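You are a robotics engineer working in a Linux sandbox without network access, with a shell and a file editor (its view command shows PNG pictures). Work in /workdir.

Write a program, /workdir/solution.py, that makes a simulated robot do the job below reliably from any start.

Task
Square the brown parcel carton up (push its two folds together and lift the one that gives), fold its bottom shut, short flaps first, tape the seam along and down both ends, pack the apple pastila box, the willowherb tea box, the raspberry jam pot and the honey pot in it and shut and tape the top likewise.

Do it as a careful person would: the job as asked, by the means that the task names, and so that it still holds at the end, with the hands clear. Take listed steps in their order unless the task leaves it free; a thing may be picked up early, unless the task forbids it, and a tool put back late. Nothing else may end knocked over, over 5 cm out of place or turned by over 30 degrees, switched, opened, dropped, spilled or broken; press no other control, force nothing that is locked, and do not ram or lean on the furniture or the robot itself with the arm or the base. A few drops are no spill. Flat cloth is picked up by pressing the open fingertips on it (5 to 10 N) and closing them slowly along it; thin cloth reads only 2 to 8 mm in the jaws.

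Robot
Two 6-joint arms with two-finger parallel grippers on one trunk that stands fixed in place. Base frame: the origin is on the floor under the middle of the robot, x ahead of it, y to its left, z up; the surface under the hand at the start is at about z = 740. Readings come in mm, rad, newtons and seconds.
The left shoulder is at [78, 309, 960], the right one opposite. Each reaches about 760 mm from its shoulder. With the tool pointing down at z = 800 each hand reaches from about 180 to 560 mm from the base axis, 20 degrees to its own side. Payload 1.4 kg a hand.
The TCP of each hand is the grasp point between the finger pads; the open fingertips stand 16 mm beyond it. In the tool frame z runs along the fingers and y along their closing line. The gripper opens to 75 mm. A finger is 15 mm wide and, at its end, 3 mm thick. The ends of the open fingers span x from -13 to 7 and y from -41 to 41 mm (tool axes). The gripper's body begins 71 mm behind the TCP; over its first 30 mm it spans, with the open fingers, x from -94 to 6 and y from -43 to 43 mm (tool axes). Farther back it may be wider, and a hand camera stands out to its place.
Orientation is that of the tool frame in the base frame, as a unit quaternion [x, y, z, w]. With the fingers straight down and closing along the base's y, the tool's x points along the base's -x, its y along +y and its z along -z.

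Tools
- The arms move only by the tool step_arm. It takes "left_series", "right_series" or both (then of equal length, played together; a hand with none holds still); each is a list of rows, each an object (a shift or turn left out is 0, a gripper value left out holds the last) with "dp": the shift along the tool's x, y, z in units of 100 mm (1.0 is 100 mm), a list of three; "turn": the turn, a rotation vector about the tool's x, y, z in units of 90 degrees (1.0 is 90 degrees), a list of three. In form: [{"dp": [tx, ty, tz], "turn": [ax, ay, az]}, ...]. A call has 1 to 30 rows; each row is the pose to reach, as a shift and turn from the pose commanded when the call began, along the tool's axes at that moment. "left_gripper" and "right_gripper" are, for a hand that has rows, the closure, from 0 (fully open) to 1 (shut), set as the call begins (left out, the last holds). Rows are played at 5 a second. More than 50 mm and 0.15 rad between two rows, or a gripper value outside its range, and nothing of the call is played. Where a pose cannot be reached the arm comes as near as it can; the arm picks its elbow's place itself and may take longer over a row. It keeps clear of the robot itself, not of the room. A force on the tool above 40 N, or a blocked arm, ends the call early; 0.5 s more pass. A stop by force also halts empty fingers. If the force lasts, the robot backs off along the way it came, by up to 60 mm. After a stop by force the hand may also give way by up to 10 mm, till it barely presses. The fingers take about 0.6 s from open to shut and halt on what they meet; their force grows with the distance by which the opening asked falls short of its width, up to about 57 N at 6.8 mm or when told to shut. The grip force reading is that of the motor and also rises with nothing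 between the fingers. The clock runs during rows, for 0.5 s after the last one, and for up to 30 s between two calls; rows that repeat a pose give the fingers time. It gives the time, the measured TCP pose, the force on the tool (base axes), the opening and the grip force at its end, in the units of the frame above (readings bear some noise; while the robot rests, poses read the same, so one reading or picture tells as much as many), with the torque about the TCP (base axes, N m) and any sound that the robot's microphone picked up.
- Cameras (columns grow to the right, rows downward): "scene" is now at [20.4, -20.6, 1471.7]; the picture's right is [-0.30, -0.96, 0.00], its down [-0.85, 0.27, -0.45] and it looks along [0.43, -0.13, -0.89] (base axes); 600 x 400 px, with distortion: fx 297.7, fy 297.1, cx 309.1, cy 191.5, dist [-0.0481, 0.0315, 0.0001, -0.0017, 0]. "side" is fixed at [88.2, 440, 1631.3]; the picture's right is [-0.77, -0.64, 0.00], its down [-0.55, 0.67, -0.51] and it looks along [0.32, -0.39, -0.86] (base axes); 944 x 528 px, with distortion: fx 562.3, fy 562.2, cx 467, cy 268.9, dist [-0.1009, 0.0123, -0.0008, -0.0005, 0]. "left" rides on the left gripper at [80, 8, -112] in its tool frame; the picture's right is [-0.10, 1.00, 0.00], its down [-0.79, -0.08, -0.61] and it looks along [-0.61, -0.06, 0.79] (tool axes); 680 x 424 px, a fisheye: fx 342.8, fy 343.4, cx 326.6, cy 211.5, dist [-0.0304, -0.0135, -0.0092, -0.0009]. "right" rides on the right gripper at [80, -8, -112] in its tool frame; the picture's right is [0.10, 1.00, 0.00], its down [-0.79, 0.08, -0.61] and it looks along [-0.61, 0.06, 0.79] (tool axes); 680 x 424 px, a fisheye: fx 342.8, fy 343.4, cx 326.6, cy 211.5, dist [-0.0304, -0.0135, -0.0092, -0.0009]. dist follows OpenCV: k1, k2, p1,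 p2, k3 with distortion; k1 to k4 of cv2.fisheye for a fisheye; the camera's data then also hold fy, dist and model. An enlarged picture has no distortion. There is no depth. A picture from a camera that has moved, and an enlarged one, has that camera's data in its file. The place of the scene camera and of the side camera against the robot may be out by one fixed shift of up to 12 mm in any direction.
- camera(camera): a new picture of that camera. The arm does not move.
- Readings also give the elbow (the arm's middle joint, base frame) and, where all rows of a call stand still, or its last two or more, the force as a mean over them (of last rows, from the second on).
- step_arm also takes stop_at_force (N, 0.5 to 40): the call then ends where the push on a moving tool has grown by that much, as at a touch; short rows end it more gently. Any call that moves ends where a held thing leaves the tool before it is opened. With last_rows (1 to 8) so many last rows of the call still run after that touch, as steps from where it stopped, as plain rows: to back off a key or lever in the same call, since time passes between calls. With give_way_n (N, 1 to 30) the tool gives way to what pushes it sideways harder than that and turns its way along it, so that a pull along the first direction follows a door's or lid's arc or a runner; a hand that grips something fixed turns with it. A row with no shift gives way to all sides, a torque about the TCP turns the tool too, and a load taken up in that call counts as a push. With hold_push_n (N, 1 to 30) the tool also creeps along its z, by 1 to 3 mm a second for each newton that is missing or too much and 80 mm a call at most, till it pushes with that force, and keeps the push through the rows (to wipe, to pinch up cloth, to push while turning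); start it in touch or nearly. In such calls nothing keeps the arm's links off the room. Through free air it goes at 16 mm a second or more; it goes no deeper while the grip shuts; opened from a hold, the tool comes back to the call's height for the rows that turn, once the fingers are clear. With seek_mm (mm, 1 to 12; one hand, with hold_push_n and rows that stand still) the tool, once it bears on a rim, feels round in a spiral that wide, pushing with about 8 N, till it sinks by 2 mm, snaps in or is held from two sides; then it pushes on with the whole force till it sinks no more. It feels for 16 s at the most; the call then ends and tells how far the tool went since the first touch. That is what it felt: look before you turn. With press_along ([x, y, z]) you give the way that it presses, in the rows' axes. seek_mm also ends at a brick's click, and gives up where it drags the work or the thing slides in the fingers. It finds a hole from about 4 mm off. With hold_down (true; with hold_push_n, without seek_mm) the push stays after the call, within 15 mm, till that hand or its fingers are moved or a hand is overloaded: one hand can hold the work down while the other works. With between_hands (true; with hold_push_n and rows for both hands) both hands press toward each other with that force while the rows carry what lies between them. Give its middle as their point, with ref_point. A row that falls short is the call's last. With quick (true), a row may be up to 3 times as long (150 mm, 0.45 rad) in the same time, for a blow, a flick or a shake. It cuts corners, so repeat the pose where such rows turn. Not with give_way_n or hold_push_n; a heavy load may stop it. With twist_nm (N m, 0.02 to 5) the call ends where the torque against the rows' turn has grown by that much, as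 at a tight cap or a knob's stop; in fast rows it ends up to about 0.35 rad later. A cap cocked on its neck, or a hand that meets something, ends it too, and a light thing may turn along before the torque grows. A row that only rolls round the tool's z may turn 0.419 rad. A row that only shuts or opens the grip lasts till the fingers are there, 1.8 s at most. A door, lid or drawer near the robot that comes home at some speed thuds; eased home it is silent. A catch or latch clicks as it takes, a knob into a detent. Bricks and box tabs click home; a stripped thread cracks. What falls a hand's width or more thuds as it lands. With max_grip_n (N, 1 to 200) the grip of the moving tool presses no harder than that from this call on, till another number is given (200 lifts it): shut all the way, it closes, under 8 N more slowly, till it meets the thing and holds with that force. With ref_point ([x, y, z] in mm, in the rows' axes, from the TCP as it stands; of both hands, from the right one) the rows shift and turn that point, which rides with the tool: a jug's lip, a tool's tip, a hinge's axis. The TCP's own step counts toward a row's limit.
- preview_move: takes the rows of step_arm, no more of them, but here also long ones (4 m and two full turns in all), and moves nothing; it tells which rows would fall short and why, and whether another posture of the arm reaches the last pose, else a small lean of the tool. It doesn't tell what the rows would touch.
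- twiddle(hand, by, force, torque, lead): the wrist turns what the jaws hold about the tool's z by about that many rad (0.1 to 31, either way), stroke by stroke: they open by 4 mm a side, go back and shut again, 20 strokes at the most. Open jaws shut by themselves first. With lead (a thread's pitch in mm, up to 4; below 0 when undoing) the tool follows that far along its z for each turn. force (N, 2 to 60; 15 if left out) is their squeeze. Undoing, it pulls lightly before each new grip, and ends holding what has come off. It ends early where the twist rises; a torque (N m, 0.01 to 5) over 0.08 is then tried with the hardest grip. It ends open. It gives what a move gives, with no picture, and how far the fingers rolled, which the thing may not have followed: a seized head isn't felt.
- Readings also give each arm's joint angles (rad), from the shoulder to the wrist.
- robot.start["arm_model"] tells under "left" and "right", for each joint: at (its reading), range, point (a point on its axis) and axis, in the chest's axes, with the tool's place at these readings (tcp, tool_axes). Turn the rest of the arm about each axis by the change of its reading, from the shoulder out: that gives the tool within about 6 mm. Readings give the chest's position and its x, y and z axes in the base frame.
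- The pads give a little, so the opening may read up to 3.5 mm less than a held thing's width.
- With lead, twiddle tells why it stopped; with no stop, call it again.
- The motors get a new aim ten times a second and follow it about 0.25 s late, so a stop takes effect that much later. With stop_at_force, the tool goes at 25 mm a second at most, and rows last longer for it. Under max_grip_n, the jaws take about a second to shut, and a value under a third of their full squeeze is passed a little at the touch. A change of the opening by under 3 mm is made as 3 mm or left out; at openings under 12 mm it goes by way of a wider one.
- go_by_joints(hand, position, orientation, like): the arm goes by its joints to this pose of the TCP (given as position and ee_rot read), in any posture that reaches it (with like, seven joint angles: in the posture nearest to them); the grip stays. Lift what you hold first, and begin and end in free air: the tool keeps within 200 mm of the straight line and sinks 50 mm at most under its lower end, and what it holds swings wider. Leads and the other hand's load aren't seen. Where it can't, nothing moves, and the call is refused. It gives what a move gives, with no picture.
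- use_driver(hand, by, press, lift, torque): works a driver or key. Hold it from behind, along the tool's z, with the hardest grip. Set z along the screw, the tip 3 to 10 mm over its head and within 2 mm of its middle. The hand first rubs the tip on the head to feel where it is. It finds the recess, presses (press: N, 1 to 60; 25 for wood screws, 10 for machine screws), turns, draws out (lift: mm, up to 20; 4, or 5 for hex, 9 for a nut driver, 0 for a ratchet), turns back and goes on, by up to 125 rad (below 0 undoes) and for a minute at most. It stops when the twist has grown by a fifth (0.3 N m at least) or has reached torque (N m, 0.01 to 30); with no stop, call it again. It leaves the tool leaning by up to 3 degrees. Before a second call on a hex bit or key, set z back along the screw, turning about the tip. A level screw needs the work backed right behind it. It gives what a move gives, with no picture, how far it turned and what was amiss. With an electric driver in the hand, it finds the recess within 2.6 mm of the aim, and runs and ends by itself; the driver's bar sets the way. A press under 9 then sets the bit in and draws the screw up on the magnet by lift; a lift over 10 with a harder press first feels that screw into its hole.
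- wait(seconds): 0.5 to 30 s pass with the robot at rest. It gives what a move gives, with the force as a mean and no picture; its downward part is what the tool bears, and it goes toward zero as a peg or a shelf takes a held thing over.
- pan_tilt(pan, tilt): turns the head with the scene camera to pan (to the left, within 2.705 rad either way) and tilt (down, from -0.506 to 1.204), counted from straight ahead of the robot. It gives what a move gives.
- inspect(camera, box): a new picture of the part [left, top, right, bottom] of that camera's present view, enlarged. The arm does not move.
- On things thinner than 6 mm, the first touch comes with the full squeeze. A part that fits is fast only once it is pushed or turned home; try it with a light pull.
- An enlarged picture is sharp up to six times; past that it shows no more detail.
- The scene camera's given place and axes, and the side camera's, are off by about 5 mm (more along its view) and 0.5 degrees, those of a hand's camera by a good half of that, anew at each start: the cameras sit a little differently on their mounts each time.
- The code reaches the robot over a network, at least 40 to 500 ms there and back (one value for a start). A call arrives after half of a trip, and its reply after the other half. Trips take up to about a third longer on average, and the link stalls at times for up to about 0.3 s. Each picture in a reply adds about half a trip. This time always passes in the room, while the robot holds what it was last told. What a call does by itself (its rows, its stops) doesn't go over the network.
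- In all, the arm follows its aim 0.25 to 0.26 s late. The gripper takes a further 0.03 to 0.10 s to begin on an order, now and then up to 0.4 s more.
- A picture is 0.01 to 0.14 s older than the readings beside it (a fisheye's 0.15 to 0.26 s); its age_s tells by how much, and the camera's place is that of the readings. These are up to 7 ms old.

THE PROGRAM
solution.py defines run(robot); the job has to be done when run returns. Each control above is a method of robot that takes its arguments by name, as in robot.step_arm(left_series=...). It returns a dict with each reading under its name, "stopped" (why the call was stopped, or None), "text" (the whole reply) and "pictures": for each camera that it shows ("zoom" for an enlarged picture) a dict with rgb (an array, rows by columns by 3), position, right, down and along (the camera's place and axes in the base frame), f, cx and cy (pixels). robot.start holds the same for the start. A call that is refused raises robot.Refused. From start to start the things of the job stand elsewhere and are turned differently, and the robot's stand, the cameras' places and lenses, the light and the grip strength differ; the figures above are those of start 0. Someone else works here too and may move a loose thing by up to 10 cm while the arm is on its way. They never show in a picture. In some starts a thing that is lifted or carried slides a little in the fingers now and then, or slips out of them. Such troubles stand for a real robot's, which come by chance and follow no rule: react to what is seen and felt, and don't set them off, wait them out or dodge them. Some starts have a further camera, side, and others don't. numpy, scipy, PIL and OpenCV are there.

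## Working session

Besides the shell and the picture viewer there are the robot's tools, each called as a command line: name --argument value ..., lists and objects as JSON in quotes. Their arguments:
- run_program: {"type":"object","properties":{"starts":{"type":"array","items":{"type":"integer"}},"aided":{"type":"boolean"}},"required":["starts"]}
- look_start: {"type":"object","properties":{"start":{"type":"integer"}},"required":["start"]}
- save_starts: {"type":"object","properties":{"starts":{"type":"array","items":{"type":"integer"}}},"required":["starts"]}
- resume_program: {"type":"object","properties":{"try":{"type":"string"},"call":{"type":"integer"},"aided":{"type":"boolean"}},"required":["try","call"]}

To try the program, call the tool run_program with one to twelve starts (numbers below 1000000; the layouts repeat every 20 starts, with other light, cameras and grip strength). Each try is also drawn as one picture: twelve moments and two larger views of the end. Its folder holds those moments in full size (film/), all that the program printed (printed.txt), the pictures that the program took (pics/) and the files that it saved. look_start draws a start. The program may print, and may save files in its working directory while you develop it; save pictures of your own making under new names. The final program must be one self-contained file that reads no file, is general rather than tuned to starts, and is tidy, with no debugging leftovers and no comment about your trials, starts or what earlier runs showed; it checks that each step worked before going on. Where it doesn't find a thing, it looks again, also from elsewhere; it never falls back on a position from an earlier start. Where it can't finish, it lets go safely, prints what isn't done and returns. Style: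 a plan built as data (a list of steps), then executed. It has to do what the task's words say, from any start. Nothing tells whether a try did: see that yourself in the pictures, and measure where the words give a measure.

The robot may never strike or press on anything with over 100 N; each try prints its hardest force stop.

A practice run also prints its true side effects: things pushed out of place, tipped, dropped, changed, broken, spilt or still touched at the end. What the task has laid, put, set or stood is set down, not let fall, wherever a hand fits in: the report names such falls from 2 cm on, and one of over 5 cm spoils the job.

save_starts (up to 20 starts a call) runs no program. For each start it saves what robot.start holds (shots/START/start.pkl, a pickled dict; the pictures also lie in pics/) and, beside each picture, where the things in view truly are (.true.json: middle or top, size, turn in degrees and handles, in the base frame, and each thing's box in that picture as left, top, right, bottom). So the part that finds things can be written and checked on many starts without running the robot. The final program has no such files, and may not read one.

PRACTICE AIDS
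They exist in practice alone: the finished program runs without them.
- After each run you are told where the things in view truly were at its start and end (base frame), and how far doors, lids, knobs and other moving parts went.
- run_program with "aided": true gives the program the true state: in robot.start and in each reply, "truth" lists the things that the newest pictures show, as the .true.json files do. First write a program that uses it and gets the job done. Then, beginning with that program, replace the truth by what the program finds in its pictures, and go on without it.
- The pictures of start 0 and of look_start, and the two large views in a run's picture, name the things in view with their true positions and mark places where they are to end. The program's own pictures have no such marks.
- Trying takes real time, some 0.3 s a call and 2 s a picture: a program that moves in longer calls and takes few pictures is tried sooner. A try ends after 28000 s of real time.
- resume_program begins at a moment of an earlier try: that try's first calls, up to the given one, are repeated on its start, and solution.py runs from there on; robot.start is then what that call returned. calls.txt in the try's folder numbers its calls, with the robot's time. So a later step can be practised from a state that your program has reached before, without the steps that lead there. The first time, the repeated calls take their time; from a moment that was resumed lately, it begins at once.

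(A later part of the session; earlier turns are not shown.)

```bash
cd /workdir && sed -n 1,420p src/d_job.py
```

```text
# ---------------------------------------------------------------- the job

PARKED = {"left": Goal(vec(280, 480, 980), heading(35, 80)),
          "right": Goal(vec(190, -570, 990), heading(-65, 80))}
LOOKING = {"left": Goal(vec(400, 40, 1060), heading(-35, 55)),
           "right": Goal(vec(380, -380, 1060), heading(-10, 55))}
# Joint angles from which a hand's camera sees the flat carton.
SURVEY = {
    "left": [(-44, 50, 51, 38, 105, 97), (-71, 35, 77, 63, 46, 101), (-73, 25, 99, 46, 46, 91),
             (-49, 12, 114, -5, 96, 103), (-40, 49, 50, 52, 132, -38), (-42, 43, 68, 66, 102, -70),
             (-29, 30, 99, 44, 143, -89), (-30, 43, 83, 8, 146, -87)],
    "right": [(-10, 17, 99, 74, 66, -28), (-14, -1, 107, 55, 77, -105), (47, 44, 92, 75, 145, -95),
              (65, 1, 127, 38, 141, -72), (27, 17, 100, 74, 112, 69), (-33, 49, 67, 69, 38, 82),
              (-41, 31, 121, 59, 29, 94), (-58, 3, 142, 14, 25, 91)]}
# Where the arms reach best for each part of the work.
FLAT_PLACE = Place(415, -210, 0)
LYING_PLACE = Place(410, -225, 0)
FOLDING_PLACE = Place(432, -180, 1)
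PACKING_PLACE = Place(315, -118, 22)
GUN_PLACE = Place(420, -620, 38)
NECK_GRASP = Goal(HANDLE_NECK, heading(180, 90))      # the right hand in the gun's frame
WRIST_LEAST_X = 234.0                                 # of an arm that reaches low across the trunk


class Job:
    """What is known of the robot and the things while the plan runs."""

    def __init__(self, robot):
        self.arms = Arms(robot)
        self.eyes = Eyes(robot, self.arms)
        self.carton, self.gun = Carton(Place(440, -160)), Gun(Place(470, -560))
        self.gun_home = self.gun_grasp = self.good_in_hand = None
        self.goods, self.packed = {}, set()           # those seen outside the carton; those in it
        self.attempt = 0

    def see(self, thing, hands_free=True, or_else=()):
        """Look for a thing from the head; failing that, with the arms away, and from the hands."""
        find = partial(self.eyes.find, thing, or_else=or_else,
                       others=[other for other in (self.carton, *self.goods.values()) if other.name != thing.name])
        found = find(40) if not or_else else None
        found = found or find(170)
        if found is None and hands_free:
            self.park(*HANDS)
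            found = find(260)
            for hand in HANDS:
                if found is None:
                    self.arms.swing(**{hand: LOOKING[hand]}, hold=6)
                    found = find(view=self.eyes.from_hand(hand))
                    self.park(hand)
        check(found, f"the {thing.name} is not seen as it should be")
        return found

    def see_carton(self, hands_free=True, **expected):
        self.carton = replace(self.carton, **expected)
        self.carton = self.see(self.carton, hands_free)
        return self.carton.place

    def see_gun(self):
        self.gun = self.see(self.gun)
        return self.gun.place

    def see_good(self, good):
        self.goods[good.name] = self.see(self.goods.get(good.name, good))
        return self.goods[good.name].place

    def park(self, *hands):
        away = {hand: PARKED[hand] for hand in hands if self.arms.goal[hand].rows_to(PARKED[hand], 20) > 1}
        if away:
            self.arms.swing(**away)

    def approach(self, place, see, hover, **options):
        """Bring the hands to their hover goals at a thing, till it is seen to have stayed put."""
        for _ in range(4):
            goals = hover(place)
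            self.arms.swing(**goals, **options)
            place, before = see(), place
            if place.near(before, 12, 6):
                if any(self.arms.goal[hand].rows_to(goal, 20) > 1 for hand, goal in goals.items()):
                    self.arms.swing(**goals)
                return place
        raise Trouble("a thing does not stay where it is")

    def holds(self, hand, width):
        return 0.8 * width - 2 < self.arms.opening(hand) < 1.3 * width + 2

    def pinch_flap(self, hand):
        self.arms.move(jaws={hand: 0}, hold=2, max_grip_n=200)
        check(self.holds(hand, CARD), f"the {hand} hand missed a flap")


def leaning(lean):
    """The turn that makes an upright thing lean toward x and y by these angles."""
    return turn(Y, lean[0]) @ turn(X, -lean[1])


def leaned_in(hand, point, R, spot=0 * Z):
    """A spot of the tool on a point, the hand leaning toward its shoulder as the reach demands."""
    toward = unit((SHOULDER[hand] - point)[:2])
    goals = [tip_at(point, leaning(toward * lean) @ R, spot) for lean in range(0, 40, 2)]
    return max(goals, key=lambda goal: min(room(hand, goal), 0.15))


def prodding(hand, place, point, lean, spot=FINGERTIP):
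    """A fingertip on a point, from the hand's own side: the jaws lie along the place's y and the
    hand leans outward. It is pitched as steeply as the arm's reach allows."""
    tilt = place.R @ turn(X, -lean if hand == "left" else lean)
    goals = [tip_at(point, tilt @ heading(0, pitch), spot) for pitch in range(86, 40, -3)]
    return max(goals, key=lambda goal: min(room(hand, goal), 0.3))


def from_end(place, side, lean, tipped=0.0, flip=1):
    """Tool axes for a hand at the carton's left (1) or right (-1) end with the jaws across the
    carton, leaning outward, the fingers tipped away from the robot. With flip -1 the sloping
    edge of the fingers is on the outside."""
    (c, s), (ct, st) = cos_sin(lean), cos_sin(tipped)
    down, outward = vec(st, 0, -ct), side * Y
    x, z = flip * (outward * c + down * s), down * c - outward * s
    return place.R @ np.c_[x, np.cross(z, x), z]


def look_around(job):
    """Find the things, and learn from the flat carton how hands and cameras truly stand."""
    arms, eyes = job.arms, job.eyes
    job.park(*HANDS)
    eyes.face_the_table()
    place, shots = job.see_carton(), []
    for hand in HANDS:
        for angles in SURVEY[hand]:
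            arms.swing(**{hand: pose_of(hand, np.radians(angles))}, hold=6)
            shots.append((hand, arms.read_pose(hand), eyes.from_hand(hand)))
        job.park(hand)
    check(job.see_carton().near(place, 2, 1), "the carton was moved while it was measured")
    job.carton = eyes.calibrate(job.carton, eyes.close_up(place.at(0, -WIDTH / 2), 215), shots)


# ---------------------------------------------------------------- squaring and turning the carton

def slide_flat_carton(job):
    """Draw the flat carton with two fingertips to where both hands have room at its folds."""
    arms = job.arms

    def fingers(place, height, force=0.0):
        point = place.at(0, -70, 2 * CARD + height)
        return leaned_in("right", point, heading(place.yaw, 90), FINGERTIP).pushing(-Z * force)

    for force in (6, 8, 10):
        place = job.approach(job.carton.place, job.see_carton, lambda at: {"right": fingers(at, 85)},
                             jaws={"right": 75})
        arms.move(right=[fingers(place, 15), fingers(place, 0, force)], step=15)
        arms.move(right=fingers(FLAT_PLACE, 0, force), step=12, within=50)
        arms.move(right=fingers(FLAT_PLACE, 70), step=20)
        if job.see_carton(place=FLAT_PLACE).near(FLAT_PLACE, 35, 9):
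            return
    raise Trouble("the flat carton does not slide")


def open_carton(job):
    """Push the two folds together and lift the right one, which gives, till the walls stand."""
    arms, gape = job.arms, (15, 19, 11)[job.attempt % 3]
    upper_finger = vec(4, gape / 2 + 2.5, 16)         # level with the fold when the other is on the table
    first = job.carton.corner if job.carton.corner > 6 else 0

    def tips(place, corner=0.0, gap=0.0, heights=(0.0, 0.0), force=0.0):
        c, s = cos_sin(corner)
        left = place.at(-10, LENGTH / 2 + gap, heights[0])
        right = place.at(-10, -LENGTH / 2 - WIDTH * c - gap, WIDTH * s + heights[1])
        push, down = unit(left - right) * force, Z * min(force, 2)
        planted = down + Z * force / 3 if corner < 70 else 0
        return {"left": prodding("left", place, left, 23 + corner / 10).pushing(-push * vec(1, 1, 0) - planted),
                "right": prodding("right", place, right, 24, upper_finger).pushing(
                    push if corner else push - down)}

    def too_far_apart():
        return (np.linalg.norm(arms.pose("left").tip - arms.pose("right").tip)
                - np.linalg.norm(arms.goal["left"].tip - arms.goal["right"].tip))

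    place = job.approach(job.carton.place, job.see_carton, lambda at: tips(at, first, 14, (115, 90)),
                         jaws={"left": 0, "right": gape})
    arms.reach(**tips(place, first, 14, (20, 28)))
    arms.move(**tips(place, first, 14, (-8, 0)), step=10)
    low = (arms.pose("left").tip[2] - TABLE,
           0 if first else (arms.pose("right").p + arms.pose("right").R @ upper_finger)[2] - TABLE)
    for force in (4,) if first else (6, 12, 18):
        arms.move(**tips(place, first, -3, low, force), step=5)
        check(too_far_apart() > -25, "a fingertip slipped off a fold")
    extra = 0.0
    for corner, force, at in ((20, 14, place), (38, 11, place), (52, 8, place), (64, 5, place),
                              (76, 4, LYING_PLACE), (90, 4, LYING_PLACE)):
        if corner > first:
            arms.move(**tips(at, corner, -3, (low[0] if at is place else 16, 0), force + extra), step=10, within=55)
            extra = np.clip(extra + 0.12 * (too_far_apart() + 5), -2, 8)
    job.see_carton(False, place=LYING_PLACE, corner=98)


def set_corners(job):
    """Press the walls over beyond the square and hold them there, so that they spring back to it."""
    arms, place = job.arms, job.carton.place

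    def fold(corner, height=0.0):
        c, s = cos_sin(corner)
        return prodding("right", place, place.at(-10, -LENGTH / 2 - WIDTH * c, WIDTH * s + height), 24,
                        vec(4, 10, 16))

    def top(corner, height=0.0):
        c, s = cos_sin(corner)
        return tip_at(place.at(0, 10 - WIDTH * c, 2 * CARD + WIDTH * s + height), from_end(place, 1, 55))

    beside = prodding("left", place, place.at(-10, 122, 60), 32)
    arms.move(right=fold(92).pushing(-Z * 5), left=arms.goal["left"].slack, step=15)
    arms.move(left=[beside, tip_at(place.at(0, 170, 180), top(90).R), top(110, 35)])
    arms.move(right=[fold(a).pushing(-Z * 3) for a in (102, 112)], step=12, jaws={"left": 50})
    arms.move(left=top(112).pushing(-Z * 3), step=15)
    arms.move(left=[top(a).pushing(-Z * 6) for a in (124, 135)], right=[fold(112, 20), fold(95, 50)], step=12)
    arms.wait(8)
    arms.move(left=[top(120), top(105), top(90, 5), top(90, 50)], step=12)
    job.park(*HANDS)
    job.see_carton(corner=90)
    check(job.carton.square, "the walls do not stay square")


def stand_carton(job, end_up, to):
    """Take it by the upper one of its near flaps and turn that end up."""
    arms = job.arms

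    def on_flap(place, tilt, height=0.0, radius=48):
        c, s = cos_sin(tilt)
        along, across = LONG_HINGE + radius, WIDTH / 2 + CARD / 2
        point = place.at(across * s - along * c, 12,
                         (MIDDLE_HEIGHT[end_up] + along) * s + (MIDDLE_HEIGHT[""] + across) * c + height)
        return tip_at(point, from_end(place, 1, 66, min(90 - tilt, 72)))

    job.park("right")
    place = job.approach(job.carton.place, job.see_carton, lambda at: {"left": on_flap(at, 0, 100, 88)},
                         jaws={"left": 50})
    arms.reach(left=on_flap(place, 0, 2, 85), step=20)
    arms.move(left=on_flap(place, 0, 2), step=12)
    arms.move(left=on_flap(place, 18, 15), jaws={"left": 22}, step=12)
    job.pinch_flap("left")
    arms.move(left=[on_flap(place, 40, 17), on_flap(FOLDING_PLACE, 70, 24), on_flap(to, 90, 28)], step=15)
    standing = on_flap(to, 90, 3)
    arms.move(left=standing, step=8)
    arms.move(jaws={"left": 30}, hold=2)
    arms.move(left=[standing.shifted(to.R @ vec(0, 25, 50)), standing.shifted(vec(-30, 130, 80))], step=20)
    job.see_carton(place=to, end_up=end_up)


def by_end_walls(place, height, gap=0.0, force=0.0, x=0.0):
    """The shut fingertips of both hands on the end walls."""
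    return {hand: tip_at(place.at(x, side * (105 + gap), height),
                         place.R @ turn(X, -37 * side) @ heading(0, 62)).pushing(place.R @ Y * -side * force)
            for hand, side in zip(HANDS, (1, -1))}


def take_by_end_walls(job, height, force, x=0.0):
    over = MIDDLE_HEIGHT[job.carton.end_up] + 130
    place = job.approach(job.carton.place, job.see_carton, lambda at: by_end_walls(at, over, 40),
                         jaws={"left": 0, "right": 0})
    job.arms.reach(**by_end_walls(place, height, 16, x=x))
    job.arms.move(**by_end_walls(place, height, 0, 1, x), step=8)
    job.arms.move(**by_end_walls(place, height, 0, force, x), step=8)


def leave_end_walls(job, place, height):
    job.arms.swing(**by_end_walls(place, height, 25), step=12)
    job.arms.move(**by_end_walls(place, 230, 50))


def shift_carton(job, to, force, suits=lambda place: True):
    """Slide the standing carton between the hands, unless it stands near enough."""
    height = 88
    for distance, angle in ((14, 5), (20, 7), (25, 9)):
        if job.carton.place.near(to, distance, angle) and suits(job.carton.place):
            return
        take_by_end_walls(job, height, force)
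        job.arms.reach(**by_end_walls(to, height + 3, 0, force), step=10)
        leave_end_walls(job, to, height)
        job.see_carton(place=to)
    check(job.carton.place.near(to, 30, 10), "the carton does not slide to its place")


def tip_carton(job):
    """Lift it between two fingertips near its front, so that it swings onto its side."""
    arms, off_middle = job.arms, 46
    take_by_end_walls(job, 112, 6, -off_middle)
    arms.move(**by_end_walls(job.carton.place, 180, 0, 6, 10), step=8, hold=5)
    for height in (150, MIDDLE_HEIGHT[""] + off_middle - 4):
        arms.move(**by_end_walls(LYING_PLACE, height, 0, 6, -9), step=8)
    leave_end_walls(job, LYING_PLACE, height)
    job.see_carton(place=LYING_PLACE, end_up="", corner=90, flaps=FOLDS[0], taped=True)


# ---------------------------------------------------------------- folding the flaps

def across_short_flaps(carton, y, z, tipped=18, force=0.0):
    """The right hand's fingertips over the left short flap and its heel over the right one."""
    goal = tip_at(carton.at(-5, y, z), from_end(carton.place, -1, 37, tipped, -1))
    return goal.pushing(-Z * force).pushing(-Z * force, carton.at(-5, y - 110, z))


def fold_left_flap(job):
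    """Bend it in the jaws, which does not push the walls askew, then press it on down."""
    arms, first = job.arms, job.carton.flaps[0]

    def on_flap(place, angle, lean, radius=48, gape=0.0, force=0.0, pitch=72):
        c, s = cos_sin(angle)
        point = replace(job.carton, place=place).at(-10, 101.75 - radius * s, radius * c - 2 * CARD)
        return tip_at(point, place.R @ turn(X, lean) @ heading(0, pitch), vec(0, gape / 2, 16)).pushing(
            place.R @ vec(0, -min(c / 2, 0.25), -1) * force)

    job.park("left")
    flap = partial(on_flap, job.approach(job.carton.place, job.see_carton,
                                         lambda at: {"right": on_flap(at, first, 0, 98, pitch=58)},
                                         jaws={"right": 50}))
    arms.reach(right=flap(first, first), step=15)
    job.pinch_flap("right")
    arms.move(right=[flap(first, first, force=3), flap(28, 28, force=6)], step=10)
    check(job.holds("right", CARD), "the left flap is blocked")
    arms.move(right=[flap(a, a, force=6) for a in (45, 61)], step=10, within=20)
    arms.move(right=flap(76, 58, 52, 14, 6), jaws={"right": 14}, step=10)
    arms.move(right=[flap(92, 45, 52, 40, 5.5), flap(108, 35, 50, 40, 4.5)], jaws={"right": 40}, step=10, hold=8)
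    arms.move(right=[flap(60, 35, 55, 40), flap(35, 25, 95, 40), flap(25, 10, 125, pitch=58)], step=20)
    job.see_carton(flaps=FOLDS[1])


def fold_right_flap(job):
    """Push it in against the left hand, which braces the other end."""
    arms, carton = job.arms, job.carton
    left = carton.place.R @ Y

    def brace(gap, z=-22, force=0.0):
        return tip_at(carton.at(0, 105 + gap, z), from_end(carton.place, 1, 56)).pushing(-left * force)

    def on_flap(angle, radius, gap=0.0, force=0.0):
        c, s = cos_sin(angle)
        goal = across_short_flaps(carton, radius * s - 101.75 - (gap + 5) * c, radius * c + gap * s, 38 - angle / 5)
        return goal.shifted(carton.place.R @ X * 3).pushing((left * c - Z * s) * force)

    arms.swing(brace(45, 45), on_flap(0, 110, 35), jaws={"left": 60, "right": 0})
    arms.reach(brace(18), on_flap(0, 55, 18), step=20)
    for angle, force in ((10, 4), (35, 5.5), (65, 5), (95, 4)):
        arms.move(brace(0, force=max(force * cos_sin(angle)[0], 0)), on_flap(angle, 55, 0, force), step=10)
    arms.move([brace(20), brace(60, 45)], [on_flap(60, 60, 15), across_short_flaps(carton, -30, 65)], step=15)
    job.see_carton(False, flaps=FOLDS[2])


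def hold_short_flaps(job):
    """Keep both down with the right hand, so that a long flap can pass over them."""
    arms, across = job.arms, partial(across_short_flaps, job.carton)
    if arms.goal["right"].rows_to(across(-30, 65), 50) > 2:
        arms.swing(right=across(-60, 110), jaws={"right": 0})
    arms.reach(right=across(62, 58))
    arms.move(right=[across(62, 20), across(57, -3, force=2.5)], step=10, within=22)
    job.see_carton(False, flaps=(88, 92, 0, 0))


def on_long_flap(carton, side, angle, y=70, radius=51, force=0.0):
    """The left hand's jaws about the left corner of the far (1) or near (-1) long flap."""
    c, s = cos_sin(angle)
    hinge = vec(side * 71.75, y, -CARD)
    goal = tip_at(carton.at(*(hinge + radius * vec(-side * s, 0, c))),
                  from_end(carton.place, 1, 82, side * angle))
    return goal.pushing(-Z * force, carton.at(*hinge))


def take_long_flap(job, flap, angle):
    job.arms.swing(left=flap(angle, 165, 62), jaws={"left": 52})
    job.arms.reach(left=flap(angle, 125, 54))
    job.arms.move(left=flap(angle), step=15)
    job.pinch_flap("left")


def leave_long_flap(job, flap, angle):
    job.arms.move(left=flap(angle), step=15)
    job.arms.move(jaws={"left": 22}, hold=2)
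    job.arms.move(left=flap(angle, 145, 60), step=20)


def spread_long_flaps(job):
    """Bend them a little outward, as they block the short ones when they lean in."""
    for side in (1, -1):
        flap = partial(on_long_flap, job.carton, side)
        take_long_flap(job, flap, 0)
        job.arms.move(left=[flap(0, force=8), flap(-20, force=8)], step=10, hold=10)
        leave_long_flap(job, flap, -4)
        job.see_carton()


def fold_long_flap(job, side):
    """Take a long flap by its corner and crease it over the short ones."""
    arms, carton, index = job.arms, job.carton, 2 if side > 0 else 3
    flap = partial(on_long_flap, carton, side)
    take_long_flap(job, flap, carton.flaps[index])
    arms.move(left=[flap(a, force=1 + a / 8) for a in np.linspace(carton.flaps[index], 35, 4)[1:]], step=10, within=20)
    if side > 0:
        arms.move(right=[across_short_flaps(carton, *spot) for spot in ((45, 60), (20, 100), (-60, 100))], step=20)
    arms.move(left=[flap(a, force=1 + a / 8) for a in (50, 66, 80)], step=10)
    if arms.miss("left") > 10:
        arms.move(left=flap(73, force=10), step=10)
    arms.wait(25)
    arms.move(left=flap(62, force=4), step=15)
    leave_long_flap(job, flap, 45)
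    job.park("right")
    job.see_carton(flaps=FOLDS[index + 1])
    check(job.carton.flaps[index] > 25, "a long flap does not stay bent")


# ---------------------------------------------------------------- taping

def shift_gun(job, to):
    """Carry the gun by the middle of its handle to another place on the table."""
    arms = job.arms

    def handle(place, height=0.0):
        return leaned_in("right", place.at(*HANDLE_MIDDLE) + Z * height, heading(place.yaw, 90))

    def carried(place, height):
        return handle(place, height).pushing(Z * GUN_WEIGHT, place.at(*GUN_MASS_CENTRE))
```

```bash
cd /workdir && sed -n 420,804p src/d_job.py
```

```text
    job.park(*HANDS)
    place = job.approach(job.see_gun(), job.see_gun, lambda at: {"right": handle(at, 85)}, jaws={"right": 62})
    arms.reach(right=handle(place, 25), step=20)
    arms.move(right=handle(place), step=15, within=15)
    arms.move(jaws={"right": 0}, hold=3, max_grip_n=200)
    check(job.holds("right", HANDLE_WIDTH), "the hand missed the tape gun's handle")
    job.gun_home = job.gun_home or place
    arms.move(right=[carried(place, 30), carried(to, 30)], step=20)
    arms.move(right=[carried(to, 3), handle(to, -2)], step=10)
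    arms.move(jaws={"right": 62}, hold=2)
    arms.move(right=handle(to, 90))
    job.gun = Gun(to)
    job.park("right")
    check(job.see_gun().near(to, 25, 10), "the tape gun did not come to its place")


def return_gun(job):
    shift_gun(job, job.gun_home)


def gun_at(job, roller, R, push=0 * Z):
    """The right hand's goal that puts the gun's roller on a point, with R as the gun's axes."""
    goal = Goal(roller + R @ (job.gun_grasp.p - ROLLER), R @ job.gun_grasp.R)
    return goal.pushing(Z * GUN_WEIGHT, roller + R @ (GUN_MASS_CENTRE - ROLLER)).pushing(push, roller)


def gun_lying(job, place, height):
    return gun_at(job, place.at(*ROLLER) + Z * height, place.R)


def gun_taping(job, y, z, tilt=0.0, push=(0.0, 0.0)):
    """The gun upright in the plane of the seam, its handle tilted toward the left end."""
    c, s = cos_sin(tilt)
    nose, R = vec(0, -s, -c), job.carton.place.R
    return gun_at(job, job.carton.at(0, y, z), R @ np.c_[nose, np.cross(-X, nose), -X], R @ vec(0, *push))


def make_room_for_gun(job, force):
    """Slide the carton to where the right arm clears the trunk with the gun at the left end."""
    def clearance(place):
        hand = Goal(place.at(5, 302, 78), heading(place.yaw, 0, -92))
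        return links("right", job.arms.skew["right"].motor_angles(hand))[-1][0] - WRIST_LEAST_X

    lack = np.clip(40 - clearance(FOLDING_PLACE), 0, 60)
    shift_carton(job, FOLDING_PLACE.moved(0.4 * lack, 0, -0.1 * lack), force, lambda place: clearance(place) > 14)


def see_gun_in_hand(job, spread=vec(3, 1, 2, 10), slips=((0, 0), (0, -14), (0, -28), (14, 0), (0, -42))):
    """Learn from the hand's camera how far the gun has slid along its handle and swung down."""
    seats = [small_motion(vec(slide, 0, 0, 0, swing, 0)) @ job.gun_grasp.inverse for slide, swing in slips]
    seen = job.eyes.find_held("right", job.gun, seats, spread)
    seat = seen or seats[0]
    job.gun_grasp, job.eyes.in_hand["right"] = seat.inverse, placed(GUN_HULL, seat.p, seat.R)
    return seen


def take_gun(job):
    """Grip the neck of its handle so that the hand is level when the gun is upright."""
    arms = job.arms

    def neck(place, height=0.0):
        return Goal(place.at(*HANDLE_NECK) + Z * height, heading(place.yaw + 180, 90))

    def gun_laid_ready():
        if not job.see_gun().near(GUN_PLACE, 25, 10):
            shift_gun(job, GUN_PLACE)
        return job.gun.place

    job.park(*HANDS)
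    place = job.approach(gun_laid_ready(), gun_laid_ready, lambda at: {"right": neck(at, 100)}, jaws={"right": 62})
    arms.reach(right=neck(place, 30), step=20)
    arms.move(right=neck(place), step=15, within=15)
    arms.move(jaws={"right": 0}, hold=3, max_grip_n=200)
    check(job.holds("right", HANDLE_WIDTH), "the hand missed the tape gun's handle")
    job.gun_grasp = NECK_GRASP
    see_gun_in_hand(job, vec(6, 3, 5, 0.5), [(0, 0), (12, 0)])
    arms.move(right=gun_lying(job, place, 120), step=20)
    arms.swing(right=gun_taping(job, -260, 20), hold=2)
    check(see_gun_in_hand(job) and job.gun_grasp.rows_to(NECK_GRASP, 26) < 1, "the tape gun has slid in the fingers")


def put_gun(job):
    """Lay it down with the hand upright; if it has swung in the fingers, the table sets it level."""
    arms, job.gun_grasp = job.arms, NECK_GRASP
    if arms.goal["right"].R[2, 2] > -0.7:
        arms.swing(right=gun_taping(job, -260, 60))
    arms.swing(right=gun_lying(job, GUN_PLACE, 130))
    arms.move(right=gun_lying(job, GUN_PLACE, 20), step=14, within=80)
    lying = gun_lying(job, GUN_PLACE, 0)
    arms.move(right=[lying, lying.slack], step=8, within=80)
    arms.move(jaws={"right": 62}, hold=2)
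    job.gun, job.gun_grasp, job.eyes.in_hand["right"] = Gun(GUN_PLACE), None, None
    arms.move(right=lying.slack.shifted(Z * 110))


def roller_at(job, goal):
    """Where the roller is for this pose of the hand, along the carton's y and z."""
    roller = goal @ job.gun_grasp.inverse @ Goal(ROLLER, np.eye(3))
    return (job.carton.place.R.T @ (roller.p - job.carton.at()))[1:]


def roll(job, *goals):
    """Lead the roller through these goals, and give by how much it ends off the last."""
    job.arms.move(right=list(goals), step=8)
    off = roller_at(job, job.arms.pose("right")) - roller_at(job, goals[-1])
    check(np.abs(off).max() < 18 and job.holds("right", HANDLE_WIDTH), "the tape gun's roller is off its way")
    return off


def press_roller(job, y, z, tilt, push):
    """Press the roller on the carton, and give by how much that surface is off."""
    way, off = unit(vec(*push)), 0.0
    while abs(off) < 24:
        beyond = roll(job, gun_taping(job, *(vec(y, z) + off * way), tilt, push)) @ way
        off += beyond
        if abs(beyond) < 4 or off * beyond <= 0:
            return off * way.sum()
    raise Trouble("the roller does not bear on the carton")


def tape_seam(job):
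    """While the left hand holds the flaps shut, roll the tape up the right end and along the seam."""
    arms, gun = job.arms, partial(gun_taping, job)

    def holder(y, z, force=0.0):
        x = FLAP * np.diff(np.sin(np.radians(job.carton.flaps[2:])))[0] / 2 * (z > 25)
        return tip_at(job.carton.at(x, y, z), from_end(job.carton.place, 1, 48)).pushing(-Z * force)

    arms.swing(left=holder(70, 85), jaws={"left": 75})
    check(job.carton.place.near(job.see_carton(False), 15, 4), "the carton has left its place")
    arms.reach(left=holder(55, 65))
    arms.move(left=holder(55, 30, 1), step=10)
    arms.move(jaws={"left": 50}, hold=2)
    arms.move(left=[holder(55, 15, 7), holder(55, 0, 19)], step=8)
    check(abs(arms.pose("left").tip[2] - job.carton.at()[2]) < 8, "the long flaps are not held shut")
    job.see_carton(False, flaps=FOLDS[-1])
    arms.reach(right=gun(-135, -TAB), step=20)
    arms.heard = ""
    dy = press_roller(job, -116, -TAB, 0, (4.8, 0))
    roll(job, gun(dy - 116, -10, 0, (4.8, 0)))
    roll(job, gun(dy - 118, -8), gun(dy - 118, 16), gun(dy - 98, 18))
    dz = press_roller(job, dy - 96, 12, 0, (0, -4.5))
    roll(job, gun(dy - 45, dz + 12, 0, (0, -5)))
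    check("rip" in arms.heard, "the tape does not unroll")
    arms.move(left=[holder(55, 10), holder(70, 70), holder(230, 70)], step=20)
    job.park("left")
    roll(job, gun(dy + 81, dz + 12, 0, (0, -5)))
    roll(job, gun(dy + 81, dz + 20))


def tape_left_end(job):
    """Tilt the gun over the edge, roll it down the wall and draw it away, which cuts the tape."""
    arms, gun = job.arms, partial(gun_taping, job)

    def holder(z, yaw=-73, pitch=49, y=40):
        return tip_at(job.carton.at(-15, y, z), heading(yaw, pitch, -66))

    tilt = 92
    over_the_gun = [tip_at(vec(500, 180, 1100), heading(-15, 30, -55)), holder(170, -56, 30, 15),
                    holder(70, -64, 42, 20)]
    arms.move(right=[gun(100, 25, 45), gun(112, 22, tilt), gun(128, 15, tilt)], step=12)
    arms.reach(right=gun(126, -10, tilt), step=10)
    arms.swing(left=over_the_gun[0], jaws={"left": 0})
    arms.move(left=over_the_gun[1:])
    arms.move(left=[holder(15), holder(1).pushing(vec(0, 1.5, -11))], step=15, within=20)
    dy = press_roller(job, 116, -10, tilt, (-4.3, 0))
    roll(job, gun(dy + 116, -TAB - 3, tilt, (-4.3, 0)))
    arms.move(right=gun(dy + 124, -TAB - 3, tilt), step=8)
    arms.move(left=[holder(15), *over_the_gun[::-1]], step=25)
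    job.park("left")
    arms.move(right=[gun(150, -35, 60), gun(180, 0, 30), gun(180, 50)], step=15)
    arms.move(right=gun(-150, 70))


def check_tape(job):
    """See that tape lies all along the seam and down both ends."""
    job.park(*HANDS)
    place, carton = job.see_carton(), job.carton
    check(shows_tape(job.eyes.close_up(carton.at(), 140), carton, [(y, 0) for y in range(-90, 91, 10)]),
          "tape is missing along the seam")
    job.arms.swing(**by_end_walls(place, carton.at()[2] - TABLE + 15, 65, x=-35), hold=2)
    for hand, y in zip(HANDS, (104, -104)):
        check(shows_tape(job.eyes.from_hand(hand), carton, [(y, z) for z in (-12, -24, -36)]),
              f"tape is missing down the {hand} end")


# ---------------------------------------------------------------- packing

def about_good(good, place, height=0.0, held=False):
    """The left hand about a good outside the carton, as upright as the arm's reach allows. Once
    held, the good leans with the hand, about its foot."""
    upright = heading(-20 if good.round else wrap(place.yaw, 180) - 90, 90)
    pivot = good.grip_height if held else 8
    return leaned_in("left", place.at(z=BOARD + good.grip_height - pivot + height), upright, pivot * Z)


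def pick_good(job, good):
    """Grip it gently from above."""
    arms, grip = job.arms, partial(about_good, good)
    job.park(*HANDS)
    place = job.approach(job.see_good(good), partial(job.see_good, good), lambda at: {"left": grip(at, 105)},
                         jaws={"left": 75 if good.size[2] > 50 else 66})
    arms.reach(left=grip(place, 45), step=20)
    arms.move(left=grip(place), step=12, within=14)
    arms.move(jaws={"left": 0}, hold=5, max_grip_n=good.squeeze)
    check(job.holds("left", good.size[0]), f"the hand missed the {good.name}")
    job.good_in_hand = job.goods[good.name]
    settled, lifted = (grip(place, height, True).pushing(Z * good.weight) for height in (12, 105))
    arms.follow({"left": [settled]}, step=5, hold=5)      # ends early if the jaws close further
    arms.move(left=lifted, step=15)
    check(job.holds("left", good.size[0]), f"the {good.name} has slipped out of the hand")


def pack_good(job, good):
    """Lower it into its corner of the carton, leaning so that the hand clears the flaps."""
    arms = job.arms

    def holding(foot, yaw, lean):
        return leaned_in("left", foot, leaning(lean) @ heading(yaw, 90), good.grip_height * Z)

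    def slot(height, inward=0.0, load=1):
        foot = place.at(*vec(*good.slot) * (1 - inward), 2 * CARD + height)
        return holding(foot, place.yaw + good.hand_yaw, place.R[:2, :2] @ good.lean).pushing(Z * good.weight * load)

    def lower(*spots, within):
        arms.move(left=[slot(*spot) for spot in spots], step=12, within=within)
        check(job.holds("left", good.size[0]), f"the {good.name} has slipped out of the hand")

    place = job.see_carton(False)
    check(place.near(PACKING_PLACE, 35, 12), "the carton has left its place")
    arms.swing(left=holding(vec(370, 60, TABLE + 205), -45, (-16, 13)))
    arms.swing(left=slot(195, 0.4))
    arms.reach(left=slot(185, 0.4))
    lower((150, 0.35), (120, 0.25), within=25)
    lower((90, 0.1), (50,), within=25)
    lower((15,), (3, 0, 0), within=28)
    arms.move(jaws={"left": good.size[0] + 10}, hold=3)
    job.good_in_hand = None
    job.packed.add(job.goods.pop(good.name).name)
    arms.move(left=[slot(*spot, 0) for spot in ((40, 0), (80, 0.2), (120, 0.4), (185, 0.4))], step=20)


def put_good_back(job):
    good, job.good_in_hand = job.good_in_hand, None
    job.arms.swing(left=about_good(good, good.place, 105, True))
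    job.arms.move(left=about_good(good, good.place, 0, True), step=12)
    job.arms.move(jaws={"left": good.size[0] + 20}, hold=3)
    job.arms.move(left=about_good(good, good.place, 105), step=20)


# ---------------------------------------------------------------- when a step goes wrong

def back_off(job, hand):
    """Draw a hand back along its fingers, raise it and swing it outward."""
    arms, pose = job.arms, job.arms.pose(hand)
    keep = hand == "left" and job.good_in_hand and job.holds(hand, job.good_in_hand.size[0])
    if pose.rows_to(PARKED[hand], 40) > 2:
        arms.swing(**{hand: pose}, jaws={} if keep else {hand: min(arms.opening(hand) + 16, 75)}, hold=2)
        rise = np.clip(job.carton.place.at(z=200)[2] - pose.tip[2], 0, 200) * (pose.R[2, 2] < -0.9)
        clear = leaned_in(hand, pose.p - pose.R[:, 2] * (0 if rise else 55) + Z * (rise + 10), pose.R)
        arms.follow({hand: [clear if room(hand, clear) > 0 else pose]}, step=20)
        q = joints(hand, arms.pose(hand))
        while pose_of(hand, q).tip[2] < TABLE + 310 and q[1] > -0.5:
            q[1] -= 0.05
        arms.swing(**{hand: pose_of(hand, q)})
        arms.swing(**{hand: pose_of(hand, np.r_[joints(hand, PARKED[hand])[0], q[1:]])})
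    if keep:
        put_good_back(job)
    job.park(hand)


def lift_gun_off(job):
    arms, pose = job.arms, job.arms.pose("right")
    y, z = roller_at(job, pose)
    if abs(y) < 200:
        held = pose.pushing(Z * GUN_WEIGHT, (pose @ job.gun_grasp.inverse).p)
        out = job.carton.place.R @ Y * np.sign(y) * 25 * (z < 5)
        arms.swing(right=held.shifted(out))
        arms.move(right=[held.shifted(out + Z * (80 - z)), gun_taping(job, y, 90), gun_taping(job, -200, 90)], step=20)


def let_go(job):
    """Set down what the hands hold and bring them clear of everything."""
    with suppress(Trouble):
        back_off(job, "left")
    with suppress(Trouble):
        if job.gun_grasp and job.holds("right", HANDLE_WIDTH):
            lift_gun_off(job)
            put_gun(job)
        job.gun_grasp = job.eyes.in_hand["right"] = None
        back_off(job, "right")


def take_stock(job):
    check(not job.gun_grasp, "the tape gun is still in the hand")
    job.park(*HANDS)
    job.carton = job.see(job.carton, or_else=job.carton.other_states)


# ---------------------------------------------------------------- the plan

class Step:
    """An action with its arguments. It is left out if its stage begins with a carton for which
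    the condition does not hold."""

    def __init__(self, action, *arguments, when=lambda job: True):
        self.action, self.arguments, self.when = action, arguments, when


def lies(job):
    return not job.carton.end_up


def unsquared(job):
    return lies(job) and not job.carton.square


def stands_up(flap):
    return lambda job: job.carton.flaps[flap] < 30


def shutting(force):
    return [Step(shift_carton, FOLDING_PLACE, force),
            Step(spread_long_flaps, when=lambda job: job.attempt and stands_up(1)(job)),
            Step(fold_left_flap, when=stands_up(0)),
            Step(fold_right_flap, when=stands_up(1)),
            Step(hold_short_flaps, when=stands_up(2)),
            Step(fold_long_flap, 1, when=stands_up(2)),
            Step(fold_long_flap, -1, when=stands_up(3)),
            Step(make_room_for_gun, force),
            Step(take_gun), Step(tape_seam), Step(tape_left_end), Step(put_gun), Step(check_tape)]


def packing(good):
    def outside(job):
        return good.name not in job.packed

    return [Step(shift_carton, PACKING_PLACE, 10, when=lambda job: not job.carton.place.near(PACKING_PLACE, 28, 10)),
            Step(pick_good, good, when=outside),
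            Step(pack_good, good, when=outside)]


PLAN = [
    ("look round", [Step(look_around)]),
    ("lay the tape gun ready", [Step(shift_gun, GUN_PLACE)]),
    ("square the carton up", [
        Step(slide_flat_carton, when=lambda job: lies(job) and job.carton.corner < 15),
        Step(open_carton, when=unsquared),
        Step(set_corners, when=unsquared),
        Step(stand_carton, "bottom", FOLDING_PLACE, when=lies)]),
    ("shut and tape the bottom", shutting(4)),
    ("turn the carton upright", [
        Step(tip_carton, when=lambda job: job.carton.end_up == "bottom"),
        Step(stand_carton, "top", PACKING_PLACE, when=lambda job: job.carton.end_up != "top")]),
    *[("pack the " + good.name, packing(good)) for good in (PASTILA, TEA, JAM, HONEY)],
    ("shut and tape the top", shutting(12)),
    ("put the tape gun back", [Step(return_gun)]),
]
ATTEMPTS = 5


def carry_out(job, name, steps):
    """Do the steps of a stage; where one goes wrong, let go, look, and begin the stage anew."""
    for job.attempt in range(ATTEMPTS):
        try:
            if job.attempt:
                take_stock(job)
            for step in [step for step in steps if step.when(job)]:
                step.action(job, *step.arguments)
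            return True
        except (Trouble, job.arms.robot.Refused) as trouble:
            print(f"{name}: {trouble}")
            let_go(job)
    return False


def run(robot):
    job = Job(robot)
    for done, (name, steps) in enumerate(PLAN):
        if not carry_out(job, name, steps):
            tidied = job.gun_home is None or carry_out(job, *PLAN[-1])
            print("Not done: " + "; ".join(name for name, _ in PLAN[done:-1 if tidied else None]))
            return
    print("The carton is packed, shut and taped.")
```

```bash
cd /workdir && cat src/a_arms.py
```

```text
"""Make up a parcel carton with two arms, pack four goods in it and tape it shut.

Lengths are in mm, angles in degrees and forces in newtons, all in the base frame, unless a
name says otherwise. The job is the list PLAN at the end of the file; run() executes it.
"""
import re
from contextlib import suppress
from dataclasses import dataclass, field, replace
from functools import partial

import cv2
import numpy as np
from scipy import ndimage, signal
from scipy.spatial.transform import Rotation

TABLE = 740.0
X, Y, Z = np.eye(3)
HANDS = ("left", "right")


class Trouble(Exception):
    """A step did not come out as it should."""


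def check(condition, complaint):
    if not condition:
        raise Trouble(complaint)


# ---------------------------------------------------------------- geometry


def vec(*values):
    return np.array(values, float)


def unit(v):
    return v / np.linalg.norm(v)


def cos_sin(angle):
    return np.cos(np.radians(angle)), np.sin(np.radians(angle))


def wrap(angle, period=360):
    return (angle + period / 2) % period - period / 2


def turn(axis, angle):
    return cv2.Rodrigues(unit(axis) * np.radians(angle))[0]


def rotvec(R):
    return Rotation.from_matrix(R).as_rotvec()


def heading(yaw, pitch, roll=0):
    """Tool axes for fingers that head along yaw, are pitched down and rolled about themselves."""
    return turn(Z, yaw) @ turn(Y, pitch + 90) @ turn(Z, roll)


@dataclass
class Place:
    """An upright frame on the table: x away from the robot, y to its left when yaw is 0."""
    x: float
    y: float
    yaw: float = 0.0

    @property
    def R(self):
        return turn(Z, self.yaw)

    def at(self, x=0.0, y=0.0, z=0.0):
        return vec(self.x, self.y, TABLE) + self.R @ vec(x, y, z)

    def local(self, point):
        return self.R.T @ (point - self.at())

    def moved(self, x, y, yaw=0.0):
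        return Place(self.x + x, self.y + y, self.yaw + yaw)

    def near(self, other, distance, angle):
        return (np.hypot(self.x - other.x, self.y - other.y) < distance
                and abs(wrap(self.yaw - other.yaw)) < angle)


# ---------------------------------------------------------------- arms

SHOULDER = {"left": vec(60, 300, 960), "right": vec(60, -300, 960)}
UPPER_ARM, FOREARM, FOREARM_BEND = 264.0, np.hypot(245, 60), np.arctan2(60, 245)
WRIST_TO_TCP = vec(44, 0, 166.3)
JOINT_LOW = vec(-2.57, -1.52, 0.05, -1.52, 0.05, -2.04)
JOINT_HIGH = vec(2.57, 2.04, 3.04, 1.52, 3.09, 2.04)
STIFFNESS = vec(80, 80, 80, 10, 10, 10)               # N m per rad
FRICTION = vec(0.3, 0.85, 0.85, 0.09, 0.07, 0.05)     # N m
FINGERTIP = vec(0, 0, 16)


@dataclass
class Goal:
    """A pose of the TCP, with the force and torque (N, N m) that the tool is to exert there."""
    p: np.ndarray
    R: np.ndarray
    wrench: np.ndarray = field(default_factory=lambda: np.zeros(6))

    @property
    def tip(self):
        return self.p + self.R @ FINGERTIP

    @property
    def slack(self):
        return Goal(self.p, self.R)

    @property
    def inverse(self):
        return Goal(-self.R.T @ self.p, self.R.T)

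    def __matmul__(self, other):
        return Goal(self.p + self.R @ other.p, self.R @ other.R)

    def pushing(self, force, at=None):
        lever = ((self.tip if at is None else at) - self.p) / 1000
        return Goal(self.p, self.R, self.wrench + np.r_[force, np.cross(lever, force)])

    def shifted(self, shift):
        return Goal(self.p + shift, self.R, self.wrench)

    def toward(self, other, share):
        R = self.R @ Rotation.from_rotvec(rotvec(self.R.T @ other.R) * share).as_matrix()
        return Goal(self.p + (other.p - self.p) * share, R,
                    self.wrench + (other.wrench - self.wrench) * share)

    def rows_to(self, other, step):
        """How many rows the way to the other pose takes, as a real number."""
        return max(np.linalg.norm(other.p - self.p) / step,
                   np.linalg.norm(rotvec(self.R.T @ other.R)) / 0.14)


def tip_at(point, R, spot=FINGERTIP):
    """The goal that puts a spot of the tool on a point."""
    return Goal(point - R @ spot, R)


def small_motion(values, about=0 * Z):
    """A shift (three values) and a turn (three more) about a point, as a pose."""
    R = cv2.Rodrigues(np.radians(values[3:]))[0]
    return Goal(about + values[:3] - R @ about, R)


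def solve_joints(hand, goal):
    """Joint angles (rad) for a pose, and the room (rad) that is left to the arm's limits."""
    wrist = goal.p - goal.R @ WRIST_TO_TCP - SHOULDER[hand]
    azimuth = np.arctan2(wrist[1], wrist[0])
    out = vec(np.cos(azimuth), np.sin(azimuth), 0)
    fingers = goal.R[:, 2]
    pitch = np.arctan2(-fingers[2], fingers @ out)
    yaw = np.arccos(np.clip(fingers[1] * out[0] - fingers[0] * out[1], -1, 1))
    unrolled = -np.cos(pitch) * Z - np.sin(pitch) * out
    roll = np.arctan2(-unrolled @ goal.R[:, 1], unrolled @ goal.R[:, 0])
    ahead, up = wrist @ out - 20 - 74 * np.cos(pitch), wrist[2] + 74 * np.sin(pitch)
    slack = 510 - np.hypot(ahead, up)
    span = np.clip(510 - slack, 60, 510)
    rise = np.arctan2(up, ahead) + np.arccos(
        (UPPER_ARM ** 2 + span ** 2 - FOREARM ** 2) / (2 * UPPER_ARM * span))
    droop = FOREARM_BEND - np.arctan2(up - UPPER_ARM * np.sin(rise), ahead - UPPER_ARM * np.cos(rise))
    q = vec(azimuth, np.pi / 2 - rise, droop + rise, pitch - droop, yaw, roll)
    return q, min((q - JOINT_LOW).min(), (JOINT_HIGH - q).min(), slack / 100)


def joints(hand, goal):
    return solve_joints(hand, goal)[0]


def room(hand, goal):
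    return solve_joints(hand, goal)[1]


def links(hand, q):
    """Where the shoulder, the elbow, the cuff and the wrist of an arm are."""
    out = vec(np.cos(q[0]), np.sin(q[0]), 0)
    slopes = vec(np.pi / 2, q[1], q[1] + q[2] - FOREARM_BEND, q[1:4].sum())[:, None]
    lengths = vec(20, UPPER_ARM, FOREARM, 74)[:, None]
    return SHOULDER[hand] + np.cumsum(lengths * (np.sin(slopes) * out + np.cos(slopes) * Z), 0)


def pose_of(hand, q):
    azimuth, pitch, yaw, roll = np.degrees([q[0], q[1:4].sum() - np.pi / 2, q[4], q[5]])
    R = heading(azimuth, pitch) @ turn(X, yaw - 90) @ turn(Z, roll)
    return Goal(links(hand, q)[-1] + R @ WRIST_TO_TCP, R)


def jacobian(hand, q):
    """The shift (m) and turn (rad) of the TCP for each rad of each joint."""
    tool, points, across = pose_of(hand, q), links(hand, q), vec(-np.sin(q[0]), np.cos(q[0]), 0)
    axes = np.array([Z, across, across, across, tool.R @ vec(np.cos(q[5]), -np.sin(q[5]), 0), tool.R @ Z])
    levers = tool.p - np.vstack([SHOULDER[hand], points, points[-1]])
    return np.hstack([np.cross(axes, levers / 1000), axes]).T


class Skew:
    """How an arm truly stands. It droops and the zeros of its joints are off; beyond that the
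    joints give the tool one more shift and turn, as far as about ten degrees of theirs allow.
    The values are the six zeros, then how far off a hand is that points down ahead of its base."""

    def __init__(self, hand, values=np.zeros(12)):
        self.hand, self.zeros = hand, values[:6]
        ahead = Goal(SHOULDER[hand] + vec(300, 0, -100), heading(0, 90))
        back = ahead.p - pose_of(hand, self.drooping(joints(hand, ahead))).p
        self.base = small_motion(values[6:], ahead.p) @ Goal(back, np.eye(3))

    def drooping(self, q):
        pitch = q[1:4].sum() - np.pi / 2
        droop = vec(0, 0.45 * np.sin(q[1]), 0, 0.85 * np.cos(pitch), 0.43 * np.sin(pitch) * np.cos(q[4]), 0)
        return q + np.radians(self.zeros + droop)

    def true_angles(self, motor_angles):
        q = self.drooping(motor_angles)
        tool = pose_of(self.hand, q)
        motion = np.r_[((self.base @ tool).p - tool.p) / 1000, rotvec(self.base.R)]
        more = np.linalg.lstsq(jacobian(self.hand, q), motion, rcond=None)[0]
        return q + more / max(np.abs(more).max() / np.radians(9.5), 1)

    def true(self, read):
        return pose_of(self.hand, self.true_angles(joints(self.hand, read)))

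    def motor_angles(self, true):
        wanted = joints(self.hand, true)
        q = 2 * wanted - self.drooping(wanted)
        for share in (1, 0.8, 0.8, 0.8):
            q = q + share * (wanted - self.true_angles(q))
        return q


class Arms:
    """Moves the soft arms. Each command leads its goal by what the joints give under the
    wanted push and under their own friction, and by a trim that takes out what is left."""

    def __init__(self, robot):
        self.robot, self.reading = robot, robot.start
        self.skew = {hand: Skew(hand) for hand in HANDS}
        self.goal = {hand: self.read_pose(hand) for hand in HANDS}
        self.command = dict(self.goal)
        self.drag = {hand: np.zeros(6) for hand in HANDS}
        self.trim = {hand: np.zeros(6) for hand in HANDS}
        self.adrift = {}                              # the way out for each hand that has fallen short
        self.heard = ""

    def pose(self, hand):
        return self.skew[hand].true(self.read_pose(hand))

    def read_pose(self, hand):
        return Goal(vec(*self.reading[hand + "_position"]),
                    Rotation.from_quat(self.reading[hand + "_ee_rot"]).as_matrix())

    def opening(self, hand):
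        return self.reading[hand + "_opening"]

    def wait(self, seconds):
        self.reading = self.robot.wait(seconds=seconds)

    def miss(self, hand):
        return np.linalg.norm(self.goal[hand].tip - self.pose(hand).tip)

    def move(self, left=None, right=None, within=32, **options):
        """Go straight through the goals of each hand, both in step, and end that near the last."""
        ways = {hand: way if isinstance(way, list) else [way]
                for hand, way in zip(HANDS, (left, right)) if way is not None}
        self.follow(dict(ways), **options)
        self.check_arrival({hand: way[-1] for hand, way in ways.items()}, within)

    def check_arrival(self, ends, within):
        check(not self.reading["stopped"], f"a move was stopped ({self.reading['stopped']})")
        for hand, end in ends.items():
            check(np.linalg.norm(end.tip - self.pose(hand).tip) < within, f"the {hand} hand is held up")

    def follow(self, ways, step=40, jaws=None, hold=0, **options):
        """Play the rows for these ways. False if that ended early."""
        for hand in jaws or {}:
            ways.setdefault(hand, [self.goal[hand]])
        for hand in ways.keys() & self.adrift.keys():
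            self.anchor(hand)
        rows = []
        for leg in range(max(map(len, ways.values()))):
            begin = dict(self.goal)
            end = {hand: way[min(leg, len(way) - 1)] for hand, way in ways.items()}
            count = int(max(begin[hand].rows_to(end[hand], step) for hand in ways)) + 1
            for k in range(1, count + 1):
                last = rows[-1] if rows else self.command
                row = {hand: self.lead(hand, begin[hand].toward(end[hand], k / count)) for hand in ways}
                parts = int(max(last[hand].rows_to(row[hand], min(step + 15, 49)) for hand in ways)) + 1
                rows += [{hand: last[hand].toward(row[hand], j / parts) for hand in ways}
                         for j in range(1, parts + 1)]
        rows += rows[-1:] * hold
        for hand, opening in (jaws or {}).items():
            options[hand + "_gripper"] = 1 - opening / 75
        return all(self.play(rows[first:first + 30], options) for first in range(0, len(rows), 30))

    def lead(self, hand, goal):
        """Take this goal as the hand's next one and give the command for it."""
        q = joints(hand, goal)
        self.drag[hand] = np.clip(self.drag[hand] + (q - joints(hand, self.goal[hand])) / 0.004, -1, 1)
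        self.goal[hand] = goal
        torque = FRICTION * self.drag[hand]
        if goal.wrench.any():
            torque = torque + jacobian(hand, q).T @ goal.wrench
        q = self.skew[hand].motor_angles(goal) + torque / STIFFNESS + self.trim[hand]
        return pose_of(hand, np.clip(q, JOINT_LOW, JOINT_HIGH))

    def play(self, rows, options):
        series = {}
        for hand in rows[0]:
            begin = self.command[hand]
            series[hand + "_series"] = [
                {"dp": (begin.R.T @ (row[hand].p - begin.p) / 100).tolist(),
                 "turn": (rotvec(begin.R.T @ row[hand].R) / (np.pi / 2)).tolist()} for row in rows]
        self.reading = self.robot.step_arm(**series, **options)
        self.heard += self.reading.get("heard") or ""
        stopped = self.reading["stopped"]
        short = re.search(r"(\w+) hand out of reach\D*(\d+)(?:.*?short by ([\d.]+))?", self.reading["text"])
        if not stopped and not short:
            self.command.update(rows[-1])
            return True
        for hand in rows[0]:
            self.goal[hand], self.drag[hand], self.trim[hand] = self.pose(hand), np.zeros(6), np.zeros(6)
            if stopped:
                self.command[hand] = self.read_pose(hand)
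            else:
                before, last = (row[hand] for row in [self.command, *rows][:int(short[2]) + 1][-2:])
                missing = float(short[3] or 0) * (hand == short[1])
                self.command[hand] = last.toward(before, min(missing / (np.linalg.norm(last.p - before.p) + 0.1), 1))
                self.adrift[hand] = 18 * X * (hand == short[1] and "robot's body" in self.reading["text"])
        return False

    def anchor(self, hand):
        """After a row that fell short the command is known only roughly: set it outright."""
        for shift in (self.adrift[hand], 10 * Z, 10 * X):
            pose = self.read_pose(hand).shifted(shift)
            with suppress(self.robot.Refused):
                self.reading = self.robot.go_by_joints(
                    hand=hand, position=pose.p.tolist(), orientation=self.reading[hand + "_ee_rot"],
                    like=self.reading[hand + "_joint angles"])
                self.command[hand], self.goal[hand] = pose, self.skew[hand].true(pose)
                del self.adrift[hand]
                return

    def swing(self, left=None, right=None, **options):
        """Go through free air by the joints."""
        ends = {hand: goal for hand, goal in zip(HANDS, (left, right)) if goal is not None}
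        for _ in range(2):
            spans = {hand: (joints(hand, self.goal[hand]), joints(hand, end)) for hand, end in ends.items()}
            count = int(max(np.abs(b - a).max() for a, b in spans.values()) / 0.35) + 1
            ways = {}
            for hand, (a, b) in spans.items():
                self.trim[hand] = np.zeros(6)
                ways[hand] = [replace(pose_of(hand, a + (b - a) * share),
                                      wrench=self.goal[hand].toward(ends[hand], share).wrench)
                              for share in np.arange(1, count + 1) / count]
            if self.follow(ways, **options) or self.reading["stopped"]:
                break
        self.check_arrival(ends, 40)

    def reach(self, left=None, right=None, **options):
        """Move, then take out what the hands have fallen short by."""
        self.move(left, right, within=45, **options)
        off = {hand: self.goal[hand] for hand, way in zip(HANDS, (left, right))
               if way is not None and self.miss(hand) > 2.5}
        for hand, goal in off.items():
            lag = joints(hand, goal) - joints(hand, self.pose(hand))
            self.trim[hand] = np.clip(self.trim[hand] + 0.8 * lag, -0.06, 0.06)
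        if off:
            self.move(**off, within=20)
```

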